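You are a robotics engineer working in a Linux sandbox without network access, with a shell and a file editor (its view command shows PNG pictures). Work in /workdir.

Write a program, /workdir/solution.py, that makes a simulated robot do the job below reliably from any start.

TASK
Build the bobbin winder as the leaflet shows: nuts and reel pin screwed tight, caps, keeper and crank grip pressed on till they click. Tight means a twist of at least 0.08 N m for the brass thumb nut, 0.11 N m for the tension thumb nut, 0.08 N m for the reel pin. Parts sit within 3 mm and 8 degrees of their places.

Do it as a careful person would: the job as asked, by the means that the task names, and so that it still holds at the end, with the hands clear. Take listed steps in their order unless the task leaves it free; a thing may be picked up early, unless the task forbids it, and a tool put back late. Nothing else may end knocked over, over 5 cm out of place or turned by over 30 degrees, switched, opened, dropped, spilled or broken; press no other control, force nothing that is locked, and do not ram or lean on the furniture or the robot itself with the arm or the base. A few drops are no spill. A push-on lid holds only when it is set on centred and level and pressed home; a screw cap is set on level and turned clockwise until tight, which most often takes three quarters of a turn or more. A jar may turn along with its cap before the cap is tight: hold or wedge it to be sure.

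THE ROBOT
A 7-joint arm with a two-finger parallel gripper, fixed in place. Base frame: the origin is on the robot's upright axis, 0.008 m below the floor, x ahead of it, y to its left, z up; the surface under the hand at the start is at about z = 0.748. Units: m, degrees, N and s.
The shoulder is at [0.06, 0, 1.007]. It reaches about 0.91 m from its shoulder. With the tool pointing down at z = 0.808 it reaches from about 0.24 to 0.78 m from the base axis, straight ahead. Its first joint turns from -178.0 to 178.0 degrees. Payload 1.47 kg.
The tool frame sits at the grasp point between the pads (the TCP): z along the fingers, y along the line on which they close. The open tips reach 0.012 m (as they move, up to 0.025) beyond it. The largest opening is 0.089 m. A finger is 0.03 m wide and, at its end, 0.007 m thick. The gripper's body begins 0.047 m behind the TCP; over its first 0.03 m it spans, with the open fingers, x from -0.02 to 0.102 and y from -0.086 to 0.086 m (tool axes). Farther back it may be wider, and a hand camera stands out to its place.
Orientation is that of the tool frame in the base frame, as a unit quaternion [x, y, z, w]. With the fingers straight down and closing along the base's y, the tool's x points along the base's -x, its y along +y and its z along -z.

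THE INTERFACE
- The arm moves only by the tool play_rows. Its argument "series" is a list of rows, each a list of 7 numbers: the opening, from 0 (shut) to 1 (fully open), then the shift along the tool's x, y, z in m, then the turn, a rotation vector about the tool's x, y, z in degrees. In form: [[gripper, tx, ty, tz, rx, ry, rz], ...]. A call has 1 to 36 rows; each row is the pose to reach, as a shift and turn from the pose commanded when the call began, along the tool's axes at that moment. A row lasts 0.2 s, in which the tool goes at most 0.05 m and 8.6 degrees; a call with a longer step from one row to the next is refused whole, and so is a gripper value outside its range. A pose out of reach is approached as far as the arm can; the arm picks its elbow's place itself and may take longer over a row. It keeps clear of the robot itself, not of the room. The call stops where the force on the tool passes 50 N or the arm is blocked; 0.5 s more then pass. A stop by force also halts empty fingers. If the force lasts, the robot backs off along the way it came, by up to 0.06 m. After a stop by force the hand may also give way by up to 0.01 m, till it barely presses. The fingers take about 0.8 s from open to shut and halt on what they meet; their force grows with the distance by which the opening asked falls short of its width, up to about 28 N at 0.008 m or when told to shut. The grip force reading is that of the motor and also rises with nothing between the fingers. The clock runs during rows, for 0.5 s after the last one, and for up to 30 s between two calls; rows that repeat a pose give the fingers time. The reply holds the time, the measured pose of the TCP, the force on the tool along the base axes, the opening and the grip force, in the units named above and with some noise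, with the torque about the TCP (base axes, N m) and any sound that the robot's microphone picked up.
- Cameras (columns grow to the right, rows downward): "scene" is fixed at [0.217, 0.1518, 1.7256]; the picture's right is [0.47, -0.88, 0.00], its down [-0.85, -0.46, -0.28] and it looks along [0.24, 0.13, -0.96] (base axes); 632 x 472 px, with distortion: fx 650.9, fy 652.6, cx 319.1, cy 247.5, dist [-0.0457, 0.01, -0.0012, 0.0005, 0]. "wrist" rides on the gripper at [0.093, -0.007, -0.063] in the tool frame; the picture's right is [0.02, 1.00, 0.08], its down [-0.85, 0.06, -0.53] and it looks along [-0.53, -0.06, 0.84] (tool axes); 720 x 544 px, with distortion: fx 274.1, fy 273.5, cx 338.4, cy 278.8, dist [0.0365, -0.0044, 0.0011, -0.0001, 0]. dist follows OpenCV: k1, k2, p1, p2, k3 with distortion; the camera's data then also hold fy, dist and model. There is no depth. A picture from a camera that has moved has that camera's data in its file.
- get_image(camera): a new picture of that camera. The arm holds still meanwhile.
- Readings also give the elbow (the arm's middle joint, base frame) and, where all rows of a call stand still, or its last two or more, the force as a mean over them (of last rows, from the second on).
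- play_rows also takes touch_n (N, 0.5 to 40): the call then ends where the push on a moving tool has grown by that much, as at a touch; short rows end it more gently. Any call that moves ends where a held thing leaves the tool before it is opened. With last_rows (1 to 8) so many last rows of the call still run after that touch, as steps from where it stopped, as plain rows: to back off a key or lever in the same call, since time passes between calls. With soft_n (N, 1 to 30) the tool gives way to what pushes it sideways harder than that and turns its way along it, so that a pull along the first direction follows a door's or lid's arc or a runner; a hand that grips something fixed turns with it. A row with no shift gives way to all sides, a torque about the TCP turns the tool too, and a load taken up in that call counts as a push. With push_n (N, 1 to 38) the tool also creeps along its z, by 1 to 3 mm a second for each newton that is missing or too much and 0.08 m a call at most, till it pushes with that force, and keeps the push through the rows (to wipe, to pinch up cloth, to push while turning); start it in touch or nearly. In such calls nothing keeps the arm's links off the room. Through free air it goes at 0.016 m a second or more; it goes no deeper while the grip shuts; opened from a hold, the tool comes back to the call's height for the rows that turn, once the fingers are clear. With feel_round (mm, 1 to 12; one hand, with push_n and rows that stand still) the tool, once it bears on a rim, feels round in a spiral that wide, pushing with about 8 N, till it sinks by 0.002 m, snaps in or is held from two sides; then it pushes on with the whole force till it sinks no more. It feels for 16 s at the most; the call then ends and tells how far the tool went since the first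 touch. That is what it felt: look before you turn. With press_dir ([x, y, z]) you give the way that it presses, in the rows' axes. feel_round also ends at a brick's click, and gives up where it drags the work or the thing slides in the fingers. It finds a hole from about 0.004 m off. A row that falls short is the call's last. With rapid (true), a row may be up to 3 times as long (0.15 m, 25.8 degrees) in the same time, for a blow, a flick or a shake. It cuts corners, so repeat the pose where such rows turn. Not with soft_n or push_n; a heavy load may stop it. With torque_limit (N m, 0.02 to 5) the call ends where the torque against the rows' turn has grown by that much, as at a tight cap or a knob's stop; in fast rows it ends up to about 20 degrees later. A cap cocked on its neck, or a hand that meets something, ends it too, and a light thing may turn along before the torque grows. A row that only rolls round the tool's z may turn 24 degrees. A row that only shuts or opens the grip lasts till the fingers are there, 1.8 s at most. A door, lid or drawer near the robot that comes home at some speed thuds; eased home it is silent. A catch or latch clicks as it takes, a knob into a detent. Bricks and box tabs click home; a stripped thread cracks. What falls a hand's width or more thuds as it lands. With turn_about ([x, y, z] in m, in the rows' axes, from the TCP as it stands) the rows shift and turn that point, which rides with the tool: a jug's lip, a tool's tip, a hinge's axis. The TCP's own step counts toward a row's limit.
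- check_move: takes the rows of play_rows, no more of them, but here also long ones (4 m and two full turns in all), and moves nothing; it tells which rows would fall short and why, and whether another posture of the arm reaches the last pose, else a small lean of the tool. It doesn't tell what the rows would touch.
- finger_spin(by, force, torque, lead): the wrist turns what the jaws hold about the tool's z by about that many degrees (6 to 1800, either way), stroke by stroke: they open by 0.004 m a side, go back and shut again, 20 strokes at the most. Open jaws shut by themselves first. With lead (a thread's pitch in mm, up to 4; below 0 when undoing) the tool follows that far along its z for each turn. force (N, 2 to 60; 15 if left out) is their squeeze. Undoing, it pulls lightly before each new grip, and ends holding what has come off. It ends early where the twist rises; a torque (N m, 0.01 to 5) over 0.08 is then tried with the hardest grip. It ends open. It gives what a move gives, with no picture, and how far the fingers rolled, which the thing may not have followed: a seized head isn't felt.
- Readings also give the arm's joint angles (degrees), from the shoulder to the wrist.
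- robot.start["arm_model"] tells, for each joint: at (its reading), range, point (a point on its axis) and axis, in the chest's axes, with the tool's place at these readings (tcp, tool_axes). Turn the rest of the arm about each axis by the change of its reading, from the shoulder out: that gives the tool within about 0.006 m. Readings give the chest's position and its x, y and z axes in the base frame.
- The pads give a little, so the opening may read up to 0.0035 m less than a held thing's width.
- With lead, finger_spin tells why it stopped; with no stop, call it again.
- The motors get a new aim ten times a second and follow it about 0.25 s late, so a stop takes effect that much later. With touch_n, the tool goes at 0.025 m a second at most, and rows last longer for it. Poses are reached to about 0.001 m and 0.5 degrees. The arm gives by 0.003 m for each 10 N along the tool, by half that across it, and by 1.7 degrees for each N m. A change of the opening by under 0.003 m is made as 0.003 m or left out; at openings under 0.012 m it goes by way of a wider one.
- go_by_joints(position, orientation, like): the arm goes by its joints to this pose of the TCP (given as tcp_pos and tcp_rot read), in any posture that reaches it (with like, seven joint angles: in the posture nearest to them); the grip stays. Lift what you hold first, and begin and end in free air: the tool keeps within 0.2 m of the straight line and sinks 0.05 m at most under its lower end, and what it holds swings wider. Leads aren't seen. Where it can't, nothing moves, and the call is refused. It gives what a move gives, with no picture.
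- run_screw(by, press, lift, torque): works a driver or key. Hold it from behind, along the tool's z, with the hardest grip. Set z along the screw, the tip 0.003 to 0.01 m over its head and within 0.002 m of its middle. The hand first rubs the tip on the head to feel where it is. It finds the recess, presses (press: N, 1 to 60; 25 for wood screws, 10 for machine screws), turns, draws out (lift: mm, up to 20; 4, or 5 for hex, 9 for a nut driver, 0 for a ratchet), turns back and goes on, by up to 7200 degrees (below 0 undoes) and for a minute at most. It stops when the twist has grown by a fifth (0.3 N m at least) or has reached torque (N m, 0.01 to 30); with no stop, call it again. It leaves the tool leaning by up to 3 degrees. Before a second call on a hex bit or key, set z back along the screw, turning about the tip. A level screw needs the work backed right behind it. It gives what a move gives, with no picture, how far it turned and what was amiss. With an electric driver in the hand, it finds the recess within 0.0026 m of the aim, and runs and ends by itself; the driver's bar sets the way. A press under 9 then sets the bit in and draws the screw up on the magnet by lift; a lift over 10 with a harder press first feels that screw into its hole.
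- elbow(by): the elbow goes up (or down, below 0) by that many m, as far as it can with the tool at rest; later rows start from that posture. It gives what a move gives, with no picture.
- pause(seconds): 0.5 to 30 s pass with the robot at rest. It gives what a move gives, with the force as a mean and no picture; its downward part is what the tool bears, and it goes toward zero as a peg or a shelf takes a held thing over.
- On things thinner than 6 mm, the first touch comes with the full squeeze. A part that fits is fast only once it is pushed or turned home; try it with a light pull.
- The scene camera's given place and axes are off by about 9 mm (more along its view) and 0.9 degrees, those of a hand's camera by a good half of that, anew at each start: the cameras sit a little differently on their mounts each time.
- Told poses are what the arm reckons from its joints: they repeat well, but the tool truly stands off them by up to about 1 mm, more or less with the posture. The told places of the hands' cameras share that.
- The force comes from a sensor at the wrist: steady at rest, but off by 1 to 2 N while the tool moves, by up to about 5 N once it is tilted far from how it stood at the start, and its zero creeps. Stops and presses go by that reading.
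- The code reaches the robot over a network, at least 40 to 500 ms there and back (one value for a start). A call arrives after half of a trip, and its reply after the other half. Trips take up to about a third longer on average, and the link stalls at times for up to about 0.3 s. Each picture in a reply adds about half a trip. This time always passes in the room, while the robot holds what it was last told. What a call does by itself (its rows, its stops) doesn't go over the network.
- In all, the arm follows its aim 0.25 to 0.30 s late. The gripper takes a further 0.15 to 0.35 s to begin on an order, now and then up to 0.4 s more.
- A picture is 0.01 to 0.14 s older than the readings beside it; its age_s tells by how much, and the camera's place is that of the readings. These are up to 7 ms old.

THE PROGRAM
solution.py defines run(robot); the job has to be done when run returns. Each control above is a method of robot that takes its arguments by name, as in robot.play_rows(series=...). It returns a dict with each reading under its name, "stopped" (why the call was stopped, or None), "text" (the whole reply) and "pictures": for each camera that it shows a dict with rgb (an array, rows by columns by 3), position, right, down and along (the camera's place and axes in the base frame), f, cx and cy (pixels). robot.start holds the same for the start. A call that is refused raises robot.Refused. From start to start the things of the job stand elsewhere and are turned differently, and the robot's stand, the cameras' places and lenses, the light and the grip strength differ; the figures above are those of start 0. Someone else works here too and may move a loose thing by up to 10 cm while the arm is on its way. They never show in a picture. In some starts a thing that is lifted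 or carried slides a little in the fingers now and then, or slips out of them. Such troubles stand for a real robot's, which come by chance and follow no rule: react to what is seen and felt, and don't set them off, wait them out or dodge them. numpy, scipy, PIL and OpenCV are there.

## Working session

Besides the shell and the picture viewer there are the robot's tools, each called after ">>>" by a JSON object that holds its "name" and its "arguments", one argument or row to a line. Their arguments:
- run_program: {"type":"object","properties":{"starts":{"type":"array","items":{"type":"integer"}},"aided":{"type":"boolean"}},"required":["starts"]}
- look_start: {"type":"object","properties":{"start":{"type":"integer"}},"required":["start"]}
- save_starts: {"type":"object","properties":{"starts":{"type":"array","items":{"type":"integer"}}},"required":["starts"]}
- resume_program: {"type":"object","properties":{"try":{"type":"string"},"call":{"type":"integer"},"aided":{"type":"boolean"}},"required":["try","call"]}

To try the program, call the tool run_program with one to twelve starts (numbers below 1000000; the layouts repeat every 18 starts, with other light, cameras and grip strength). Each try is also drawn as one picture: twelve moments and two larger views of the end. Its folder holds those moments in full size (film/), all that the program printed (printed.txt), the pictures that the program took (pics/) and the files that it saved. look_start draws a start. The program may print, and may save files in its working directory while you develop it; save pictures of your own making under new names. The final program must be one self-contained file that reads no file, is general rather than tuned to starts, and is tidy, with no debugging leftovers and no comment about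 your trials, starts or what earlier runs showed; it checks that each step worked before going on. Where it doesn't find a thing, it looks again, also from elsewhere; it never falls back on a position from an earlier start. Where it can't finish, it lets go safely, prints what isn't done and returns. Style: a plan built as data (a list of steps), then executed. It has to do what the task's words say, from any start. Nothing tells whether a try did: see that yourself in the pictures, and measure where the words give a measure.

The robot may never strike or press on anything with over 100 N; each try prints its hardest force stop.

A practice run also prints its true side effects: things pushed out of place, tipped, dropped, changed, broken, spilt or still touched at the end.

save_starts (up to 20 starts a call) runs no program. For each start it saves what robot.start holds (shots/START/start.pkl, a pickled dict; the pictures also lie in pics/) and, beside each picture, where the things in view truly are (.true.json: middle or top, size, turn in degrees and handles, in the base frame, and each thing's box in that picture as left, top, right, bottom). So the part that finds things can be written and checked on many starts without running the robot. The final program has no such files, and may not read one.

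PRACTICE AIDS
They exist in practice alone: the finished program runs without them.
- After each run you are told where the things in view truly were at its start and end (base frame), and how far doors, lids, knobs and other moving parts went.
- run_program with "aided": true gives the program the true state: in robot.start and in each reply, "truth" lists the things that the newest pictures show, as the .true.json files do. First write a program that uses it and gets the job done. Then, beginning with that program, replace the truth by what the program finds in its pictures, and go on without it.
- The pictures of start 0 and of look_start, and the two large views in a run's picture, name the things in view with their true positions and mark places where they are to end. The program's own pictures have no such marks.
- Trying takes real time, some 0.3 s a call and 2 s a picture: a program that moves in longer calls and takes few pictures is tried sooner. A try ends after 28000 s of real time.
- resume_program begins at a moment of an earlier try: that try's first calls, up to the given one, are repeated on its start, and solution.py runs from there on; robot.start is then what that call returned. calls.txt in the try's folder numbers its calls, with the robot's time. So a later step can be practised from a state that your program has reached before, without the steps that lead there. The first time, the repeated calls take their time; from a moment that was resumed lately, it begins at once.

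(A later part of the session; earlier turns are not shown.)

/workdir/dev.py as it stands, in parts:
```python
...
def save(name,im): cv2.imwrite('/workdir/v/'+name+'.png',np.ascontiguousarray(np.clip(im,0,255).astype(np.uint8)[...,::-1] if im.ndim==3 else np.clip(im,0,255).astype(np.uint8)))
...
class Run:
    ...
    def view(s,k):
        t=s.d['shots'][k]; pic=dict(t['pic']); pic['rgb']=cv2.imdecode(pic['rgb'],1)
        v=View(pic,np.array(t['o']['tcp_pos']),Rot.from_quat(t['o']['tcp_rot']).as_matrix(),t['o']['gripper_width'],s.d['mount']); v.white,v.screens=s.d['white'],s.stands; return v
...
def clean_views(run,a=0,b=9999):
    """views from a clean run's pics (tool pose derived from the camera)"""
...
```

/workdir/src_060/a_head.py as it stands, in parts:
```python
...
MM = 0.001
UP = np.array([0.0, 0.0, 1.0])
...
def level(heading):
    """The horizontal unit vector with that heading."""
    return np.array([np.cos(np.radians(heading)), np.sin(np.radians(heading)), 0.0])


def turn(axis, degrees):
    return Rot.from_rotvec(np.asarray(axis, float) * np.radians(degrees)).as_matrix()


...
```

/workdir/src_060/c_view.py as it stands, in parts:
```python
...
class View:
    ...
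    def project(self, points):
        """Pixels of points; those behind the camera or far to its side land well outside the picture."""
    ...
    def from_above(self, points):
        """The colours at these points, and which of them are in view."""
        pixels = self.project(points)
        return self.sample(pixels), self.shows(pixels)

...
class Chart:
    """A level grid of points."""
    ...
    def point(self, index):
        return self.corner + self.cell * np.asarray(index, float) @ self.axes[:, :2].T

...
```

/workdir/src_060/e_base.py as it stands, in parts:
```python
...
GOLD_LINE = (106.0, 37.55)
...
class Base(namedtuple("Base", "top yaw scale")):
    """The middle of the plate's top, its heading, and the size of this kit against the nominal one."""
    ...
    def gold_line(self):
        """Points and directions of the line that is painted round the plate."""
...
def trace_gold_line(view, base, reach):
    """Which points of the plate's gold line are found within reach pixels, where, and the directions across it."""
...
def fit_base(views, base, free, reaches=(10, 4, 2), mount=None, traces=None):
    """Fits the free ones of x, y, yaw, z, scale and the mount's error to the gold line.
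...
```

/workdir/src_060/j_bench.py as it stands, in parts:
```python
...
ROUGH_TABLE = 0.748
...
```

```bash
cd /workdir && cat src/j_bench.py
```

```text
# ---- Keeping track of the table ----

ROUGH_TABLE = 0.748
# A height of the TCP over the table at which the fingers pass over every part.
HIGH = 0.125
# The score from which a sighting needs no second look.
SURE = 0.4
NUDGES = lattice(np.arange(-2, 2.1), np.arange(-2, 2.1), [0])
# Places to take pictures of, behind and left of the middle of the leaflet's lower edge.
SURVEY = [(-0.30, -0.24), (-0.17, -0.24), (-0.05, -0.24), (0.06, -0.28), (-0.05, -0.08), (-0.17, -0.08), (-0.30, -0.08),
          (-0.30, 0.08), (-0.17, 0.08), (-0.05, 0.08), (0.06, 0.26), (-0.05, 0.24), (-0.17, 0.24), (-0.30, 0.24)]
# The tilts at which parts come to rest, besides upright.
TILTS = {"crank grip": (90, 180), "idler cap": (45, 90, 180), "bobbin keeper": (45, 90, 180), "reel cap": (25, 90, 180),
         "hand wheel": (7, 15, 162), "idler wheel": (15, 90, 165, 180), "spindle pulley": (25, 90, 110),
         "reel pin": (90, 95, 101), "tension disc": (20, 40), "felt washer": (20, 40), "thread reel": (15, 90)}
# Views of the base for calibrating the camera: heading against the base's bearing, pitch, outward shift and height.
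CALIBRATION_VIEWS = [(-20, 0, -0.04, 0.22), (-75, 0, -0.03, 0.16), (-170, 0, -0.08, 0.17), (75, 0, -0.03, 0.16),
                     (20, 25, -0.04, 0.15), (20, -20, -0.03, 0.18)]


class Bench:
    """What is known of the table and the things on it, and the ways of finding out more."""

    def __init__(self, arm):
        self.arm, self.mount, self.white = arm, np.zeros(6), np.full(3, 160.0)
        self.base, self.stands, self.boards, self.pedestals = None, [], [], []
        self.loose, self.missing, self.built, self.views, self.in_vain = [], [], [], [], []

    def look(self):
        view = self.arm.picture(self.mount)
        view.white, view.screens = self.white, self.stands
        return view

    def assembly(self, base=None):
        """The posts, and the parts built onto them so far."""
        base = base or self.base
        return [Body(name, base.place(local), UP, base.scale) for name, local in [*POSTS.items(), *self.built]]

    def ground(self, points, margin=MM):
        """The height of the table, a board or the plate under these points."""
        rise = PLATE[2] * (self.base.beyond(points) < margin)
        for board in self.boards:
            rise = np.maximum(rise, BOARD * (board.beyond(points) < margin))
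        return self.base.table + rise * MM * self.base.scale

    def space(self, ignored=None, added=()):
        """The room that the known things leave to the hand."""
        points = [self.base.place(lattice(np.linspace(-110, 110, 38), np.linspace(-42, 42, 15), [-4]) / MM)]
        for body in [*self.assembly(), *self.loose, *self.pedestals, *added]:
            if body is not ignored:
                points.append(body.hull())
        for wheel in (body for body in self.loose if body.name == "hand wheel" and body is not ignored):
            points.append([wheel.at(26) + 0.8 * wheel.radius * level(angle) for angle in range(0, 360, 10)])
        return Space(self.arm, self.stands, self.base.table, self.ground, np.vstack(points))

    def find_base(self):
        """Looks round for the winder's base, calibrates the camera on it, and finds the leaflet behind it."""
        for toward in (0, 40, -40, 20, -20):
            self.arm.swing_to(0.38 * level(toward) + 1.05 * UP, toward - 20)
            views = [self.look()]
            middle = 0.5 * level(toward) + (ROUGH_TABLE + 0.01) * UP
            base = spot_base(views[0], middle, (0.45, 0.55), range(0, 180, 3), (0.92, 1, 1.08))
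            if base is None:
                continue
            for heading, pitch, outward, height in CALIBRATION_VIEWS:
                ahead = bearing(base.top)
                self.arm.swing_to(np.r_[base.top[:2], ROUGH_TABLE + height] + outward * level(ahead), ahead + heading, pitch)
                views.append(self.look())
            base, mount, agreeing = calibrate(views, base)
            leaflet = find_leaflet(views, base) if (agreeing > 50).sum() >= 5 else None
            if leaflet:
                break
        else:
            raise Trouble("the winder's base and its leaflet were not found")
        self.mount, self.white = mount, paper_colour(views, leaflet)
        self.stands += [leaflet] + find_neighbours(views, leaflet)
        for view in views:
            view.white = self.white
        self.base = self.right_way_round(views[1:], base)

    def right_way_round(self, views, base):
        """The base, turned end for end if its posts fit the pictures better so."""
        return max(base, base._replace(yaw=base.yaw + 180),
                   key=lambda way: sum(agreement(views, body)[0] for body in self.assembly(way)))

    def feel_plate(self):
        """Touches the plate, and sets the heights that the camera gives by it."""
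        self.arm.grip(0.012)
        space, spot = self.space(), self.base.place(BARE_PLATE[0])
        poses = [(spot + (tip_reach(self.arm.width) + 0.010) * UP, facing(heading)) for heading in range(0, 360, 10)]
        pose = space.pick_of(poses, finger_boxes(self.arm.width), least=0.005)
        if pose:
            self.arm.follow(space.route(pose, space.table + HIGH))
            self.arm.creep(pose[0] - 0.018 * UP, pose[1], 3, MM)
            error = self.arm.tcp[2] - tip_reach(self.arm.width) - spot[2]
            if self.arm.stopped and abs(error) < 0.004:
                self.mount[2] -= error
                self.base = self.base._replace(top=self.base.top + error * UP)
                self.stands[:] = [stand._replace(foot=stand.foot + error * UP) for stand in self.stands]

    def view_of(self, target, distance, heading=None, slant=18):
        """Takes a picture of a place, if the hand can get there; as far as may be, toward that heading and at that slant."""
        space, now = self.space(), heading_and_pitch(self.arm.tool)[0]
        options = np.array(list(itertools.product(range(0, 360, 15), (0, -20, -40, 20), (6, 18, 33), (0, 0.03, 0.06, 0.12))))
        toward, pitch, angle, further = options.T
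        R = np.array([facing(*angles) for angles in options[:, :2]])
        sight = np.column_stack([-np.tan(np.radians(angle)), 0 * angle, 1 + 0 * angle]) * (distance + further[:, None])
        p = target - (R @ (sight + self.arm.camera)[..., None])[..., 0]
        q, fine = space.postures(p, R)
        fine &= p[:, 2] > space.table + (0.045 if self.boards else HIGH - 0.012)
        costs = (np.abs(wrap(toward - now)) / 200 if heading is None else np.abs(wrap(toward - heading)) / 25)
        costs += space.awkwardness(q, 1.0) + np.abs(pitch) / 15 + np.abs(angle + pitch - slant) / 30 + further / 0.04
        fingers = finger_boxes(self.arm.width)
        fingers[:3, 0, 1] *= -1  # Nothing may stand between the fingers either.
        order = np.flatnonzero(fine)[np.argsort(costs[fine])]
        roomy = (k for k in order if space.clearance(p[[k]], R[[k]], fingers)[0] > 0.014)
        for k in itertools.islice(roomy, 3):
            way = space.route((p[k], R[k]), space.table + HIGH - 0.012)
            if way:
                return [self.look()] if self.arm.play(self.arm.through(way)) else []
        return []

    def views_round(self, target, distance, headings):
        return [view for heading in headings for view in self.view_of(target, distance, heading, 33)]

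    def survey(self):
        """Pictures of the whole table, from above the tallest of the parts."""
        return [view for deep, along in SURVEY for view in self.view_of(self.stands[0].place(deep, along), 0.18)]

    def follow_base(self, views):
        """Takes up small shifts of the base; tells whether it is still about where it was."""
        screened = [view.past(self.assembly()) for view in views]
        base, _, agreeing = fit_base(screened, self.base, 3, (6, 3, 2))
        if sum(trace_gold_line(view, base, 2)[0][SHORT_SIDES].sum() for view in screened) < 12:
            base = self.slid_lengthwise(views, base)
        if agreeing.max(initial=0) < 30 or apart(base.top, self.base.top) > 0.006:
            return False
        self.base = base
        return True

    def slid_lengthwise(self, views, base):
        """The base, slid along itself till what stands on it fits the pictures; for when they don't show its ends."""
        shifts, bodies = np.outer(np.arange(-8, 8.1, 0.25) * MM, level(base.yaw)), self.assembly(base)
        scores = -np.linalg.norm(shifts, axis=1)
        for view, body in itertools.product(views, bodies):
            points, tangents = body.edges(view.eye)
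            seen = view.past([other for other in bodies if other is not body]).sees(points)
            if seen.sum() >= 8:
                scores += seen.sum() * edge_agreement(view, points[seen], tangents[seen], shifts)
        return base._replace(top=base.top + shifts[scores.argmax()])

    def find_base_again(self):
        """Looks from high up for a base that has been moved."""
        for distance, half_size in ((0.20, 0.25), (0.30, 0.35)):
            for view in self.view_of(self.base.top, distance, self.base.yaw + 90) or self.view_of(self.base.top, distance):
                yaws = self.base.yaw + np.arange(-90, 90, 3)
                base = spot_base(view, self.base.top, (half_size,) * 2, yaws, [self.base.scale])
                if base:
                    base = fit_base([view], base._replace(top=np.r_[base.top[:2], self.base.top[2]]), 3)[0]
                    self.base = self.right_way_round([view], base)
                    return
        raise Trouble("the base was not found again")

    def unclaimed(self, points):
        """Whether nothing that is known stands at these points."""
        return np.all([stand.distance(points) > 2 * MM for stand in self.stands]
                      + [apart(points, body.middle) > body.radius + MM for body in self.assembly() + self.loose], 0)

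    def plan(self, middle, half_sizes):
        on_table = np.r_[middle[:2], self.base.table]
        return Plan(self.views, on_table, self.stands[0].heading, half_sizes, self.unclaimed, self.ground)

    def sightings(self, plan, names, count):
        """Places where these parts may be. One that seems to stand may lie there; any other is sought in all poses."""
        scale = self.base.scale
        sightings = [sighting for name in set(names) for sighting in spot_upright(plan, name, scale, count)]
        standing = [body for _, body in share_out(sightings, names, SURE)
                    if "wood" not in body.shape.finishes and not self.on_an_edge(body)]
        for body in standing:
            lying = spot_fallen(plan, body.name, scale, [np.r_[body.middle[:2], self.base.table]], [90])
            sightings += [Sighting(0.87 * score, other) for score, other in lying if 70 < other.tilt < 110]
        for name in set(names) - {"pin holder"}:
            if names.count(name) > sum(body.name == name for body in standing):
                radius, _, finish = OUTLINES[name][1]
                heights = scale * (min(radius, 15) + np.array([-3, 0, BOARD, PLATE[2]]))
                for pattern in (plan.discs, partial(plan.rods, scale * RODS[name]) if name in RODS else plan.blots):
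                    places = [place for place in plan.peaks(pattern, scale * radius, heights, finish)
                              if all(apart(place, body.middle) > body.radius + 2 * MM for body in standing)]
                    sightings += spot_fallen(plan, name, scale, places[:(count + 1) // 2], TILTS.get(name, (20, 45, 90)))
        return [Sighting(score * (0.3 + 1.2 * plan.relief(body) if self.like_its_ground(body) else 1), body)
                for score, body in sightings
                if score > SURE or sum(apart(body.middle, place) < 0.012 for place in self.in_vain) < 2]

    def like_its_ground(self, body):
        """Whether a part is of wood and on wood, whose grain may pass for it."""
        return body.name == "crank grip" and self.base.beyond(body.middle) > -body.radius

    def on_an_edge(self, body):
        return any(-3 * MM < raised.beyond(body.middle) < body.radius + MM for raised in [self.base, *self.boards])

    def take_stock(self, plan):
        """Finds the missing parts in a plan, with a closer look wherever there is doubt."""
        sightings, visited = self.sightings(plan, self.missing, 14 if len(self.missing) > 3 else 6), []
        for _ in range(14):
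            found = share_out(sightings, self.missing)
            weakest = {name: min([s.score for s in found if s.body.name == name], default=0) for name in self.missing}
            rivals = [s for s in sightings if s.score > max(0.7 * weakest[s.body.name], 0.1)
                      and all(apart(s.body.middle, body.middle) > body.radius + 0.012 for _, body in found)]
            doubts = [s for s in found if s.score < SURE or s.body.tilt > 0 or self.on_an_edge(s.body)
                      or len(best_views(self.views, s.body.middle)) < 2]
            doubts = [body for _, body in doubts + sorted(rivals, key=lambda s: -s.score)
                      if body.name != "pin holder" and all(apart(body.middle, place) > 0.015 for place in visited)]
            if not doubts:
                break
            place, way = doubts[0].middle, bearing(doubts[0].axis) if doubts[0].tilt > 60 else self.stands[0].heading + 90
            self.loose, known = self.loose + [body for _, body in found], self.loose
            try:
                self.views += self.views_round(place, 0.11, (way, way + 180))
            finally:
                self.loose = known
            visited.append(place)
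            names = {body.name for _, body in sightings if apart(body.middle, place) < 0.015}
            names |= {name for name, score in weakest.items() if score < SURE}
            sightings = [s for s in sightings if apart(s.body.middle, place) >= 0.015] + [
                s for name in names for s in self.sightings(self.plan(place, (0.05, 0.05)), [name], 3)
                if apart(s.body.middle, place) < 0.015]
        for _, body in share_out(sightings, self.missing, 0.2):
            self.missing.remove(body.name)
            self.loose.append(self.at_rest(body))
        self.missing = [name for name in self.missing if name != "pin holder"]

    def at_rest(self, body):
        """Tidies a sighting: which way up the part is, and just what it stands on."""
        if body.name in EITHER_WAY_UP and body.tilt > 90:
            body = body.flipped()
        if body.name in CAPS:
            body = hole_end_first(self.views, body)
        if body.radius * np.radians(body.tilt) > 1.2 * MM:
            return body._replace(by_shaft=body.name == "reel pin")
        levels = self.base.table + MM * body.scale * np.array((0, BOARD, *HOLDERS.get(body.name, ())))
        if self.base.beyond(body.middle) < 0:
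            levels = self.base.top[2:]
        foot = np.r_[body.middle[:2], levels[np.abs(levels - body.foot[2]).argmin()]]
        return fit_body(best_views(self.views, foot), body._replace(foot=foot, axis=UP), np.eye(3)[:2] * MM)

    def lose(self, body):
        self.missing += [other.name for other in self.loose if other is body and body.name != "pin holder"]
        self.loose = [other for other in self.loose if other is not body]

    def unbuild(self, name):
        self.missing += [other for other, _ in self.built if other == name]
        self.built = [entry for entry in self.built if entry[0] != name]

    def search(self, near=None, afresh=False):
        """Takes new pictures, round a place or of the whole table, and corrects or renews what is known of the loose parts."""
        if near is None:
            self.views, plan_area = self.survey(), (self.stands[0].place(-0.11, 0), (0.27, 0.40))
        else:
            near = np.r_[near[:2], self.base.table]
            places = [near + 0.06 * level(self.stands[0].heading + angle) for angle in (45, 135, 225, 315)]
            self.views, plan_area = [view for place in places for view in self.view_of(place, 0.18)], (near, (0.15, 0.15))
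        self.follow_base(self.views)
        for body in list(self.loose):
            views = best_views(self.views, body.middle)
            if afresh or len(views) > 1 and body.name != "pin holder" and slide(views, body, NUDGES).score < 0.12:
                self.lose(body)
        plan = self.plan(*plan_area)
        self.boards = self.boards or find_boards(plan)
        self.take_stock(plan)

    def crank_heading(self, views, wheel, name="crank pin"):
        """The way from the wheel's middle to its crank pin, or to the grip on it."""
        throws = CRANK_THROW * MM * wheel.scale * np.array([level(angle) for angle in range(0, 360, 2)]).reshape(-1, 9, 3)
        score, pin = max((slide(views, Body(name, wheel.at(10) + arc[4], UP, wheel.scale), arc - arc[4]) for arc in throws),
                         key=lambda sighting: sighting.score)
        if score < 0.07:
            raise Trouble(f"the {name} was not seen")
        way = bearing(pin.foot - wheel.foot)
        return bearing(fit_body(views, pin, [level(way + 90) * MM]).foot - wheel.foot)

    def free_spots(self, near, radius, pale):
        """Flat, open places on and between the boards, the handiest first. A pale part shows best on the winder's plate."""
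        ends, ahead = [board.middle for board in self.boards], level(self.stands[0].heading)
        spots = (np.linspace(*ends, 30)[:, None] + np.outer(np.linspace(-0.11, 0.11, 15), ahead)).reshape(-1, 3)
        room = np.min([self.base.beyond(spots), self.stands[0].distance(spots) - 0.02]
                      + [np.abs(board.beyond(spots)) + 0.004 for board in self.boards]
                      + [apart(spots, body.middle) - body.radius for body in self.loose + self.pedestals], 0) - radius
        spots[:, 2] = self.ground(spots)
        order = np.argsort(apart(spots, near) + 0.5 * np.abs(apart(spots, 0) - 0.5) + 0.3 * ramp(room, 0.04, 0.01))
        on_plate = [spot for spot in self.base.place(BARE_PLATE)
                    if pale and all(apart(spot, body.middle) > body.radius + 0.025 for body in self.loose)]
        spots = spots[order][room[order] > 0.015][:160]
        return on_plate + list(spots[::1 + len(spots) // 40])
```

```bash
cd /workdir && cat src/f_table.py && cat t67.py && cat dev.py | head -80 && python3 -c "
import cv2,numpy as np,glob
fs=sorted(glob.glob('runs/066_start3102/pics/*.png'))
ims=[cv2.resize(cv2.imread(f),(600,453)) for f in fs]+[np.zeros((453,600,3),np.uint8)]*2
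cv2.imwrite('v/b.png',np.vstack([np.hstack(ims[i:i+3]) for i in (0,3,6)]))"
```

```text
# ---- Finding the leaflet ----

class Stand(namedtuple("Stand", "foot heading half_width")):
    """A leaflet leaning back on its stand: the middle of its lower edge, the heading in which one faces it, half its width."""
    LEAN, DEPTH, HEIGHT = np.radians(18.0), 0.145, 0.315

    def place(self, deep, along):
        """A point on the table, so far behind and left of the middle of the lower edge."""
        return self.foot + deep * level(self.heading) + along * level(self.heading + 90)

    def local(self, points):
        """How far points are in front of the sheet, behind its lower edge, beyond its sides, and above the table."""
        deep, along, high = np.moveaxis((points - self.foot) @ turn(UP, self.heading), -1, 0)
        return high * np.sin(self.LEAN) - deep * np.cos(self.LEAN), deep, np.abs(along) - self.half_width, high

    def distance(self, points):
        front, deep, beyond, high = self.local(points)
        gaps = np.stack([np.maximum(front, deep - self.DEPTH), beyond, high - self.HEIGHT])
        return np.linalg.norm(np.maximum(gaps, 0), axis=0) + np.minimum(gaps.max(0), 0)

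    def hides(self, eye, points):
        near, far = self.local(eye)[0], self.local(points)[0]
        share = np.abs(near) / (np.abs(near) + np.abs(far) + 1e-9)
        _, _, beyond, high = self.local(eye + share[..., None] * (points - eye))
        return (near * far < 0) & (beyond < 0) & (high < self.HEIGHT)


def paper_edges(views, middle, half_size):
    """A function that tells how strong a step from table to paper is along lines, given by heading, distances and stations."""
    chart = Chart(middle, 0.0, (half_size, half_size), 1.5 * MM)
    layers = []
    for view in views:
        colours, shown = view.from_above(chart.points)
        layers.append(np.ma.masked_array(colours.min(-1) - 0.5 * np.ptp(colours, axis=-1), ~shown))
    pale = np.ma.median(np.ma.stack(layers), 0).filled(np.nan)

    def steps(heading, ahead, along):
        line = middle + np.multiply.outer(ahead, level(heading))[..., None, :] + np.outer(along, level(heading + 90))
        paper, wood = (ndimage.map_coordinates(pale, np.moveaxis(chart.index(line + d * level(heading)), -1, 0), order=1)
                       for d in (3 * MM, -3 * MM))
        return np.clip(np.nan_to_num(paper - wood), 0, None)

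    return steps


def best_run(flags):
    """The ends of the stretch in which true flags outnumber false ones the most."""
    gain = np.cumsum(np.where(flags, 1, -1))
    return np.unravel_index(np.triu(gain[None] - gain[:, None]).argmax(), (len(gain),) * 2)


def find_leaflet(views, base):
    """The leaflet's lower edge: a long straight step from table to paper that all views put at the same place."""
    origin = np.r_[base.top[:2], base.table]
    steps = paper_edges(views, origin, 0.42)
    aheads, along = np.arange(0.05, 0.34, 2 * MM), np.arange(-0.25, 0.25, 5 * MM)
    headings = bearing(origin) + np.arange(-80, 80, 0.5)
    scores = np.array([np.sqrt(steps(heading, aheads, along)).mean(1) for heading in headings])
    i, j = np.unravel_index(ndimage.gaussian_filter(scores, 1).argmax(), scores.shape)
    along = np.arange(-0.34, 0.34, MM)
    step = steps(headings[i], aheads[j], along)
    first, last = along[list(best_run(step > 0.3 * np.percentile(step, 75)))]
    if not 0.3 < last - first < 0.5:
        return None
    return Stand(origin + aheads[j] * level(headings[i]) + (first + last) / 2 * level(headings[i] + 90),
                 headings[i], (last - first) / 2)


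def find_neighbours(views, leaflet):
    """Other leaflets that stand in line with this one."""
    stands = []
    for side in (-1, 1):
        outward = side * level(leaflet.heading + 90)
        middle = leaflet.foot + (leaflet.half_width + 0.24) * outward
        aheads, along = np.arange(-0.03, 0.03, 2 * MM), np.arange(-0.19, 0.19, MM)
        steps = paper_edges(views, middle, 0.2)(leaflet.heading, aheads, side * along)
        j = np.sqrt(steps).mean(1).argmax()
        first, last = along[list(best_run(steps[j] > 25))]
        if last - first > 0.08:
            stands.append(Stand(middle + aheads[j] * level(leaflet.heading) + (first + 0.25) * outward, leaflet.heading, 0.25))
    return stands


def paper_colour(views, leaflet):
    """The colour of the leaflet's margin, which serves as white."""
    margin = (leaflet.foot + 4 * MM * (UP + np.tan(Stand.LEAN) * level(leaflet.heading))
              + np.outer(np.linspace(-0.9, 0.9, 60) * leaflet.half_width, level(leaflet.heading + 90)))
    return np.median(np.vstack([colours[shown & (colours.max(1) < 250)]
                                for colours, shown in (view.from_above(margin) for view in views)]), 0)
"""t67.py RUN 'start:x,y,z' ... -> per start: felt before reel, two side views of the reel, last picture"""
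from dev import *
cols=[]
for a in sys.argv[2:]:
    s,c=a.split(':'); c=np.array(eval(c))*MM; B=Body('thread reel',c,UP,1).posed(c); ims=[]
    for f in sorted(glob.glob(f'runs/{sys.argv[1]}_start{s}/pics/*_wrist.json'),key=lambda f:int(os.path.basename(f).split('_')[0]))[-14:]:
        p=json.load(open(f)); p['rgb']=cv2.imread(f[:-4]+'png')[...,::-1].copy()
        v=View(p,np.array([9,9,9.]),np.eye(3),.05)
        if v.inside(v.project(c[None]),60)[0] and np.linalg.norm(v.eye-c)<.2 and np.linalg.norm(np.cross(unit(c-v.eye),p['along']))<.45: ims.append(label(crop(v,B,150,False,1.5),s))
    cols.append(np.vstack(ims[-6:]))
save('a',np.hstack(cols))
import glob,pickle,json,sys,time,os
for _f in sorted(glob.glob('/workdir/src/*.py')): exec(compile(open(_f).read(),_f,'exec'))
np.set_printoptions(precision=2,suppress=True,linewidth=200)
def load(run):
    d=pickle.load(open(run+'/shots.pkl','rb'))
    vs=[View(s['pic'],np.array(s['o']['tcp_pos']),Rot.from_quat(s['o']['tcp_rot']).as_matrix(),s['o']['gripper_width']) for s in d['shots'] if s['cam']=='wrist']
    return vs,d
def save(name,im): cv2.imwrite('/workdir/v/'+name+'.png',np.ascontiguousarray(np.clip(im,0,255).astype(np.uint8)[...,::-1] if im.ndim==3 else np.clip(im,0,255).astype(np.uint8)))
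def grid(ims,cols):
    ims=list(ims)
    while len(ims)%cols: ims.append(ims[0]*0)
    return np.vstack([np.hstack(ims[i:i+cols]) for i in range(0,len(ims),cols)])
def survey(i): return load(glob.glob(f'/workdir/runs/00[56]_start{i}')[0])
def cal(i):
    d=pickle.load(open(glob.glob(f'/workdir/runs/00[56]_start{i}')[0]+'/shots.pkl','rb')); b,m=pickle.load(open('/workdir/cal.pkl','rb'))[i]
    vs=[View(s['pic'],np.array(s['o']['tcp_pos']),Rot.from_quat(s['o']['tcp_rot']).as_matrix(),s['o']['gripper_width'],m) for s in d['shots']]
    return vs,d,Base(*b)
def crop(v,body,size=220,draw=True,pad=1.25,gamma=.8,others=()):
    """upright virtual close-up of a body"""
    m=body.middle; f=unit(m-v.eye); r=unit(np.cross(f,UP+1e-3*v.axes[:,1])); d=np.cross(f,r); h=np.hypot(body.radius,body.height/2)*pad+.002
    a=(np.arange(size)+.5)/size*2-1; P=m+h*(a[None,:,None]*r+a[:,None,None]*d)
    im=cv2.remap(v.rgb,v.project(P).astype(np.float32),None,cv2.INTER_CUBIC); im=(255*(im/255.)**gamma).astype(np.uint8)
    if draw:
        for b,col in zip([body,*others],[(0,255,0),(255,0,255),(0,255,255),(255,255,0)]*3):
            p,_=b.edges(v.eye); p=p[v.shows(v.project(p))]; q=p-v.eye; q=v.eye+q*((m-v.eye)@f/(q@f))[:,None]-m
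            for x,y in zip(q@r,q@d): cv2.circle(im,(int((x/h+1)*size/2),int((y/h+1)*size/2)),1,col,-1)
    return im
def label(im,t,y=12):
    im=np.ascontiguousarray(im); cv2.putText(im,str(t),(2,y),0,.4,(0,0,0),3); cv2.putText(im,str(t),(2,y),0,.4,(255,255,0),1); return im
def nearest(vs,p,n):
    return sorted([v for v in vs if v.shows(v.project(p[None]),25)[0]],key=lambda v:np.linalg.norm(v.eye-p))[:n]
def truth_bodies(d,b):
    out=[]
    for name,ts in d['truth'].items():
        if name not in SHAPES: continue
        for t in ts:
            c=np.array(t['centre']); c[2]+=b.table-d['truth']['winder base'][0]['foot_top_z'][0]
            if any(o.name==name and np.linalg.norm((o.middle-c)[:2])<.006 for o,_ in out): continue
            B=Body(name,c,UP,b.scale)
            B=B._replace(foot=c-UP*t['size'][2]/2) if name=='hand wheel' else B.posed(c)
            out.append((B,t))
    return out
def scene(i):
    vs,d,b=cal(i); vs=vs[1:18]; L=pickle.load(open('/workdir/leaf.pkl','rb')); lf=Stand(*L[i]); w=paper_colour(vs,lf)
    st=[lf]+find_neighbours(vs,lf)
    for v in vs: v.white,v.screens=w,st
    return vs,d,b,st
WANT=['spacer collar']*2+['tension disc']+list(OUTLINES)
def rundir(n,start=''): return sorted(glob.glob(f'/workdir/runs/{n:03d}_start{start}'+('*' if start=='' else '')))[0]
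class Run:
    def __init__(s,n,start=''):
        s.d=d=pickle.load(open(rundir(n,start)+'/shots.pkl','rb')); s.base=Base(*d['base']); s.stands=[Stand(*t) for t in d['stands']]
        s.loose=[Body(*t) for t in d['loose']]; s.fitted=[Body(*t) for t in d['fitted']]; s.n=len(d['shots'])
    def view(s,k):
        t=s.d['shots'][k]; pic=dict(t['pic']); pic['rgb']=cv2.imdecode(pic['rgb'],1)
        v=View(pic,np.array(t['o']['tcp_pos']),Rot.from_quat(t['o']['tcp_rot']).as_matrix(),t['o']['gripper_width'],s.d['mount']); v.white,v.screens=s.d['white'],s.stands; return v
    def views(s,a=0,b=None): return [s.view(k) for k in range(s.n)[a:b]]
Bench.on_table=lambda b,d,a:b.stands[0].place(d,a)
def clean_views(run,a=0,b=9999):
    """views from a clean run's pics (tool pose derived from the camera)"""
    out=[]; P0=json.load(open(f'/workdir/runs/{run}/pics/000_wrist.json')); ax=lambda p:Rot.from_matrix(np.column_stack([p[k] for k in('right','down','along')])).as_matrix()
    M=facing(0).T@ax(P0)
    for f in sorted(glob.glob(f'/workdir/runs/{run}/pics/*_wrist.json'),key=lambda f:int(os.path.basename(f).split('_')[0])):
        n=int(os.path.basename(f).split('_')[0])
        if max(a,1)<=n<=b:
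            p=json.load(open(f)); p['rgb']=cv2.imread(f[:-4]+'png')[...,::-1].copy(); R=ax(p)@M.T
            v=View(p,np.array(p['position'])-R@[.093,-.007,-.063],R,FULL_WIDTH); v.n=n; out.append(v)
    return out
```

View /workdir/v/b.png

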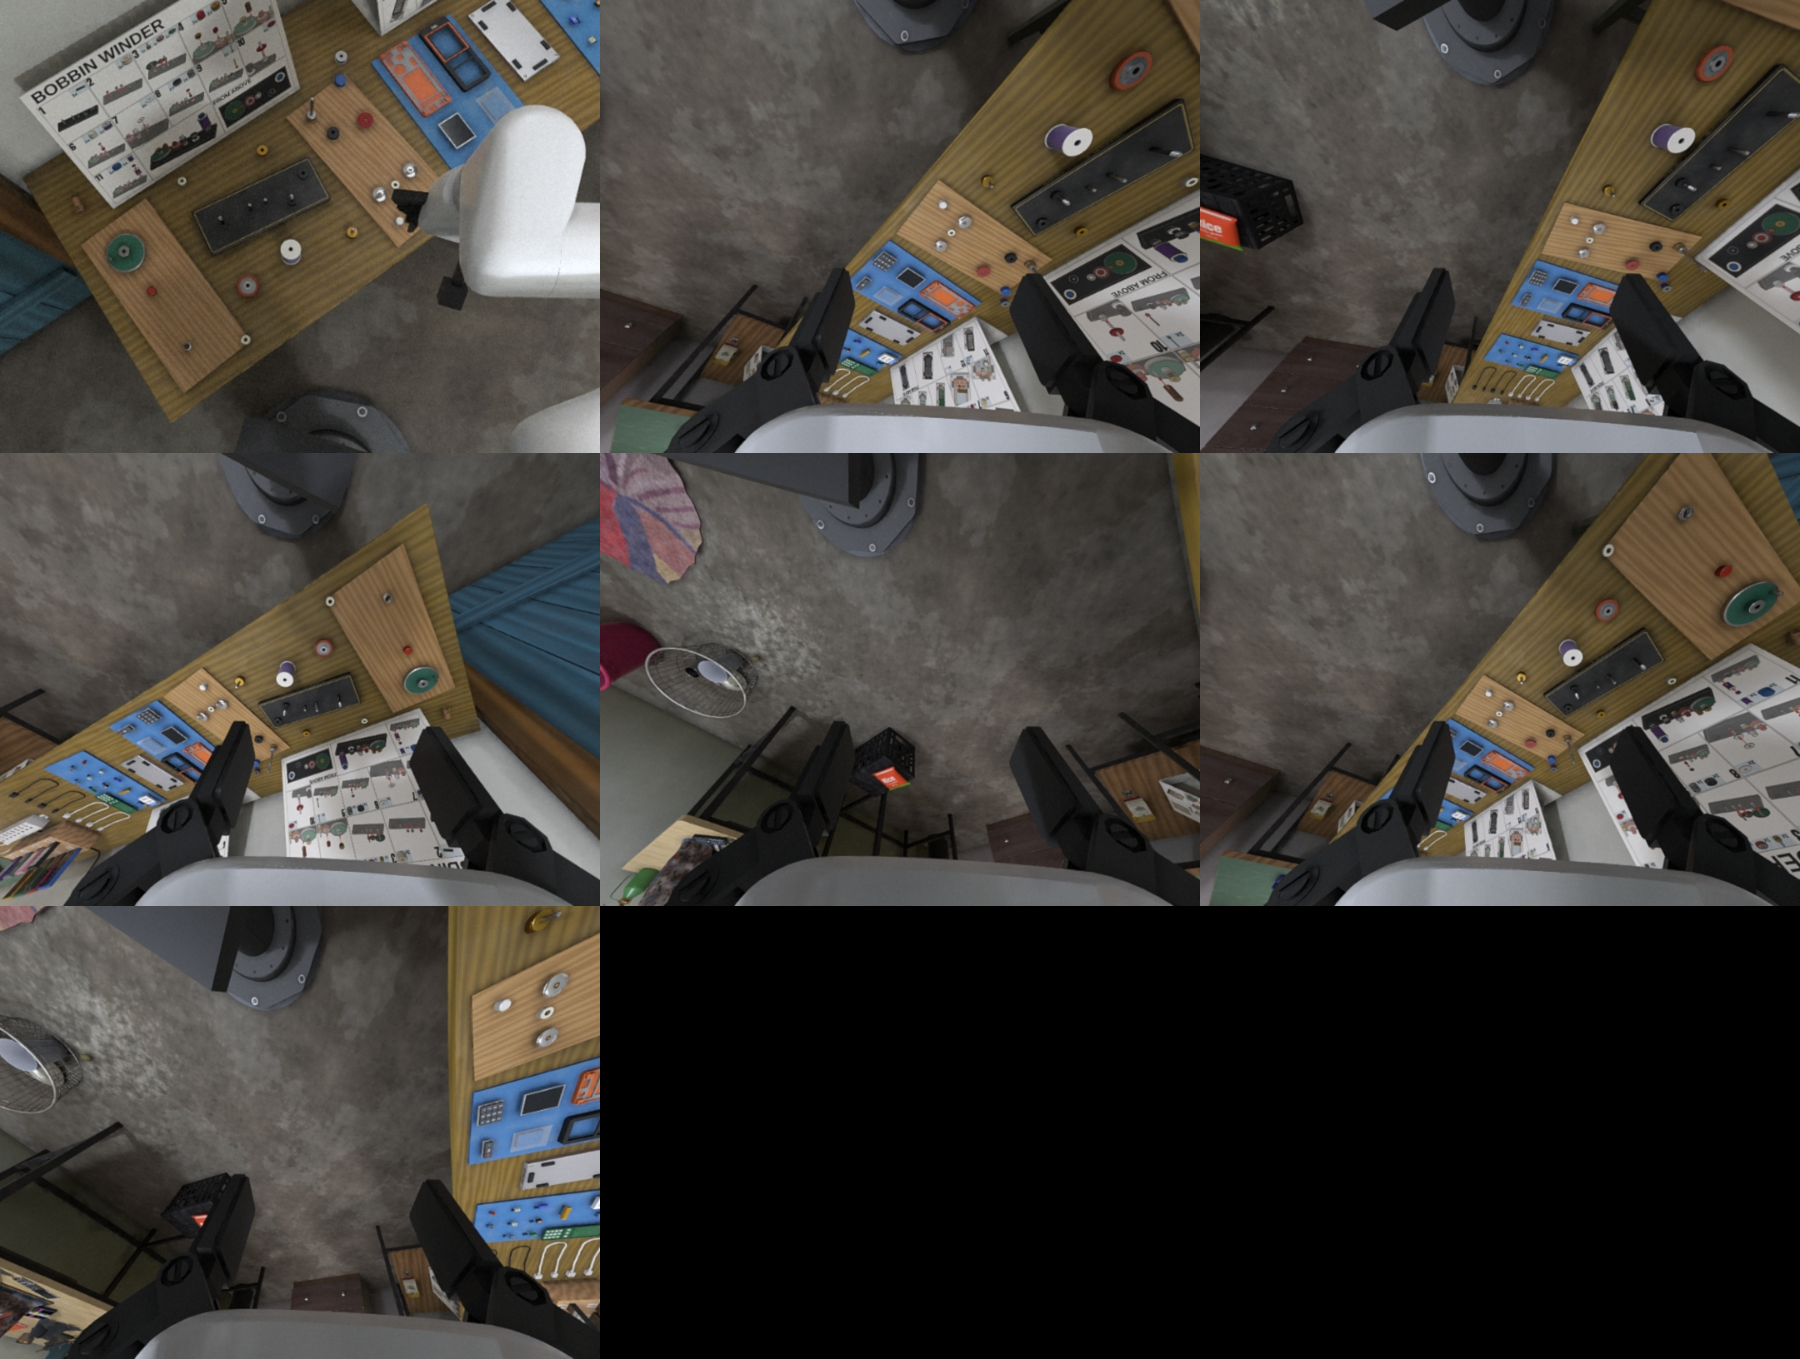

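```bash
cd /workdir && cat src/c_view.py && cat > t70.py <<'E'
from dev import *
def spot_dbg(view, middle, half_sizes, yaws, scales):
    chart = Chart(middle, 0.0, half_sizes, 1.25 * MM)
    colours, shown = view.from_above(chart.points)
    warm = (colours @ [0.5, 0.5, -0.5]).astype(np.float32)
    ridge = cv2.morphologyEx(warm, cv2.MORPH_TOPHAT, np.ones((5, 5))) / (np.abs(cv2.blur(warm, (7, 7))) + 10)
    ridge = cv2.dilate(np.clip(ridge, 0, 0.4) * shown, np.ones((3, 3)))[::3, ::3]
    grey = cv2.blur(colours, (5, 5))[::3, ::3]
    dull = (np.clip(1.5 - np.ptp(grey, axis=2) / 16, 0, 1) * (grey.max(2) < 130) * shown[::3, ::3]).astype(np.float32)
    offsets = np.moveaxis(np.indices((71, 71)) - 35.0, 0, -1) * 3.75
    found = []
    for yaw, scale in itertools.product(yaws, scales):
        outside = (np.abs(offsets @ turn(UP, yaw)[:2, :2]) - scale * np.array(GOLD_LINE)).max(-1)
        line, face = np.clip(1 - np.abs(outside) / 4, 0, 1), 1.0 * (outside < -7)
        score = cv2.filter2D(ridge, -1, line / line.sum() - face / face.sum(), borderType=cv2.BORDER_CONSTANT)
        score += 0.1 * cv2.filter2D(dull, -1, face / face.sum(), borderType=cv2.BORDER_CONSTANT)
        best = np.unravel_index(score.argmax(), score.shape)
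        found.append((score.max(), Base(chart.point(3 * np.array(best)), float(yaw), scale)))
    out=[]
    for sc, base in sorted(found, key=lambda f: -f[0])[:3]:
        b2, _, agreeing = fit_base([view], base, 4, (8, 4, 2))
        out.append((sc,base,b2,agreeing[0],trace_gold_line(view,b2,2)[3].sum()))
    return out
if __name__=='__main__':
  vs=clean_views('066_start3102'); ims=[]
  for v,toward in zip(vs,(0,40,-40,20,-20)):
    o=spot_dbg(v,0.5*level(toward)+(ROUGH_TABLE+.01)*UP,(.45,.55),range(0,180,3),(.92,1,1.08))
    for sc,b,b2,a,sh in o: print(toward,round(sc,3),b.top*1e3,b.yaw,b.scale,'->',b2.top*1e3,round(b2.yaw,1),a,sh)
    if toward>=0:
        b2=o[0][2]; f,at,n,sh=trace_gold_line(v,b2,2); c=v.project(b2.top[None])[0].astype(int)
        im=cv2.resize(v.rgb,None,fx=4,fy=4,interpolation=cv2.INTER_CUBIC); im=(255*(im/255.)**.7).astype(np.uint8)
        for p,ok in zip(v.project(b2.gold_line()[0]),f): cv2.circle(im,tuple(((p+.5)*4).astype(int)),1,(0,255,0) if ok else (255,0,0),-1)
        im=np.pad(im,((500,500),(500,500),(0,0))); ims.append(im[c[1]*4+100:c[1]*4+900,c[0]*4+100:c[0]*4+900])
  save('a',np.hstack(ims))
E
python3 t70.py
```

```text
# ---- Pictures ----

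def slopes_of(colours):
    """Products of an image's gradients: xx, xy and yy."""
    x, y = (cv2.Sobel(np.sqrt(colours + 10), -1, *order, scale=1 / 8) for order in ((1, 0), (0, 1)))
    return np.dstack([(x * x).sum(2), (x * y).sum(2), (y * y).sum(2)])


class View:
    """A picture with its camera, whose told place is corrected by the mount's error (a shift and a rotation vector)."""

    def __init__(self, picture, tcp, tool, width, mount=np.zeros(6)):
        self.rgb = np.asarray(picture["rgb"], np.uint8)
        self.focal = np.array([picture["f"], picture.get("fy", picture["f"])])
        self.centre = np.array([picture["cx"], picture["cy"]])
        self.dist = np.array(picture.get("dist", np.zeros(5)), float)
        self.told_eye = np.array(picture["position"], float)
        self.told_axes = Rot.from_matrix(np.column_stack([picture[k] for k in ("right", "down", "along")])).as_matrix()
        self.tcp, self.tool, self.width = tcp, tool, width
        self.correct(mount)
        self.clear = self.beside_fingers()
        self.white, self.shade, self.screens = np.full(3, 160.0), 1.0, []

    @cached_property
    def packed_slopes(self):
        return np.round(256 * slopes_of(cv2.GaussianBlur(np.float32(self.rgb), (0, 0), 0.7))).astype(np.int16)

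    def slopes(self, points):
        return self.sample(self.project(points), self.packed_slopes) / 256

    def correct(self, mount):
        self.eye = self.told_eye + self.tool @ mount[:3]
        self.axes = self.told_axes @ Rot.from_rotvec(mount[3:6]).as_matrix()

    def project(self, points):
        """Pixels of points; those behind the camera or far to its side land well outside the picture."""
        local = (np.asarray(points) - self.eye) @ self.axes
        depth = np.maximum(local[..., 2], 1e-6)
        x, y = local[..., 0] / depth, local[..., 1] / depth
        k1, k2, p1, p2, k3 = self.dist
        r2 = x * x + y * y
        sane = r2 < 3.2
        x, y, r2 = np.where(sane, x, 0.0), np.where(sane, y, 0.0), np.where(sane, r2, 0.0)
        gain = 1 + r2 * (k1 + r2 * (k2 + r2 * k3))
        bent = np.stack([x * gain + 2 * p1 * x * y + p2 * (r2 + 2 * x * x),
                         y * gain + p1 * (r2 + 2 * y * y) + 2 * p2 * x * y], -1)
        return np.where(sane[..., None], bent * self.focal + self.centre, -5000.0)

    def inside(self, pixels, border=2):
        rows, columns = self.rgb.shape[:2]
        return (pixels >= border).all(-1) & (pixels[..., 0] < columns - 1 - border) & (pixels[..., 1] < rows - 1 - border)

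    def sample(self, pixels, image=None):
        """The values of the picture, or of an image of its size, between the pixels."""
        image = self.rgb if image is None else image
        flat = np.reshape(pixels, (-1, 2)).astype(np.float32)
        count = len(flat)
        grid = np.resize(flat, (count // 512 + 1, 512, 2)) if count else np.zeros((1, 1, 2), np.float32)
        values = cv2.remap(image, grid, None, cv2.INTER_LINEAR, borderMode=cv2.BORDER_REPLICATE).astype(np.float32)
        return values.reshape((-1,) + image.shape[2:])[:count].reshape(np.shape(pixels)[:-1] + image.shape[2:])

    def beside_fingers(self):
        """A mask of the pixels that the fingers don't hide."""
        mask = np.full(self.rgb.shape[:2], 255, np.uint8)
        lattice = np.array(list(itertools.product(np.linspace(0, 1, 7), repeat=3)))
        for low, high in finger_boxes(self.width):
            pixels = self.project(self.tcp + (low + lattice * (high - low)) @ self.tool.T)
            pixels = pixels[pixels[:, 0] > -4000]
            if len(pixels) > 2:
                cv2.fillConvexPoly(mask, cv2.convexHull(pixels.round().astype(np.int32)), 0)
        return mask

    def shows(self, pixels, border=2):
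        return self.inside(pixels, border) & (self.sample(pixels, self.clear) == 255)

    def from_above(self, points):
        """The colours at these points, and which of them are in view."""
        pixels = self.project(points)
        return self.sample(pixels), self.shows(pixels)

    def sees(self, points, border=2):
        """Whether points are in the picture and hidden neither by the fingers nor by a screen."""
        seen = self.shows(self.project(points), border)
        for screen in self.screens:
            seen &= ~screen.hides(self.eye, points)
        return seen

    def past(self, bodies):
        """This view, with what these bodies hide left out."""
        view = copy.copy(self)
        view.screens = self.screens + bodies
        return view

    def fineness(self, points):
        """Pixels to the mm at these points, or 0 where they are hidden."""
        offset = points - self.eye
        distance = np.linalg.norm(offset, axis=-1)
        return self.sees(points, 20) * self.focal[0] * MM / distance * np.sqrt(np.abs(offset[..., 2]) / distance)

    def across(self, points, tangents):
        """Pixels of points on a line, and the picture's directions across that line."""
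        pixels = self.project(points)
        along = unit(self.project(points + 1e-4 * tangents) - pixels)
        return pixels, np.column_stack([along[:, 1], -along[:, 0]])


class Chart:
    """A level grid of points."""

    def __init__(self, middle, heading, half_sizes, cell):
        self.axes, self.cell = turn(UP, heading), cell
        self.corner = middle - self.axes @ np.r_[half_sizes, 0.0]
        self.shape = tuple(int(2 * half / cell) + 1 for half in half_sizes)
        self.points = self.point(np.moveaxis(np.indices(self.shape), 0, -1))

    def point(self, index):
        return self.corner + self.cell * np.asarray(index, float) @ self.axes[:, :2].T

    def index(self, point):
        return (point - self.corner) @ self.axes[:, :2] / self.cell


def peaks_along(strength, offsets):
    """For each row, the offset of its highest value, between the samples, and that value (0 at a row's end)."""
    rows, best = np.arange(len(strength)), strength.argmax(1)
    k = np.clip(best, 1, len(offsets) - 2)
    before, at, after = strength[rows, k - 1], strength[rows, k], strength[rows, k + 1]
    between = np.clip(0.5 * (before - after) / np.minimum(before - 2 * at + after, -1e-9), -1, 1)
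    return offsets[k] + between * (offsets[1] - offsets[0]), np.where(k == best, at, 0.0)
0 0.226 [485.  282.5 758. ] 132.0 0.92 -> [458.02 262.48 801.13] 132.9 76 113
0 0.212 [485.  282.5 758. ] 135.0 0.92 -> [457.81 262.33 801.45] 132.9 80 113
0 0.21 [481.25 290.   758.  ] 132.0 1 -> [472.84 283.22 773.39] 132.9 79 114
40 0.232 [469.27 296.39 758.  ] 132.0 0.92 -> [461.34 290.03 774.84] 133.1 82 148
40 0.23 [476.77 292.64 758.  ] 132.0 1 -> [464.65 282.22 784.44] 133.0 77 148
40 0.222 [469.27 296.39 758.  ] 135.0 0.92 -> [461.36 290.05 774.8 ] 133.1 82 148
-40 0.152 [  11.77 -466.39  758.  ] 63.0 0.92 -> [  19.02 -453.88  774.28] 69.7 20 148
-40 0.147 [  -3.23 -503.89  758.  ] 63.0 1 -> [  -7.31 -506.22  740.89] 59.1 13 148
-40 0.147 [  11.77 -470.14  758.  ] 60.0 0.92 -> [  26.97 -457.26  772.67] 60.0 12 148
20 0.226 [473.6  292.26 758.  ] 132.0 0.92 -> [483.5  307.84 733.32] 132.9 77 148
20 0.219 [481.1  288.51 758.  ] 132.0 1 -> [475.27 273.95 782.24] 132.9 80 148
20 0.214 [477.35 292.26 758.  ] 135.0 0.92 -> [458.62 262.2  808.47] 132.9 77 148
-20 0.134 [ 248.6  -458.51  758.  ] 54.0 0.92 -> [ 248.6  -458.51  758.  ] 54.0 0 148
-20 0.133 [ 244.85 -466.01  758.  ] 57.0 0.92 -> [ 244.42 -465.66  757.7 ] 53.3 0 148
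-20 0.132 [ 248.6  -458.51  758.  ] 51.0 0.92 -> [ 242.98 -453.52  753.17] 41.3 0 148
```

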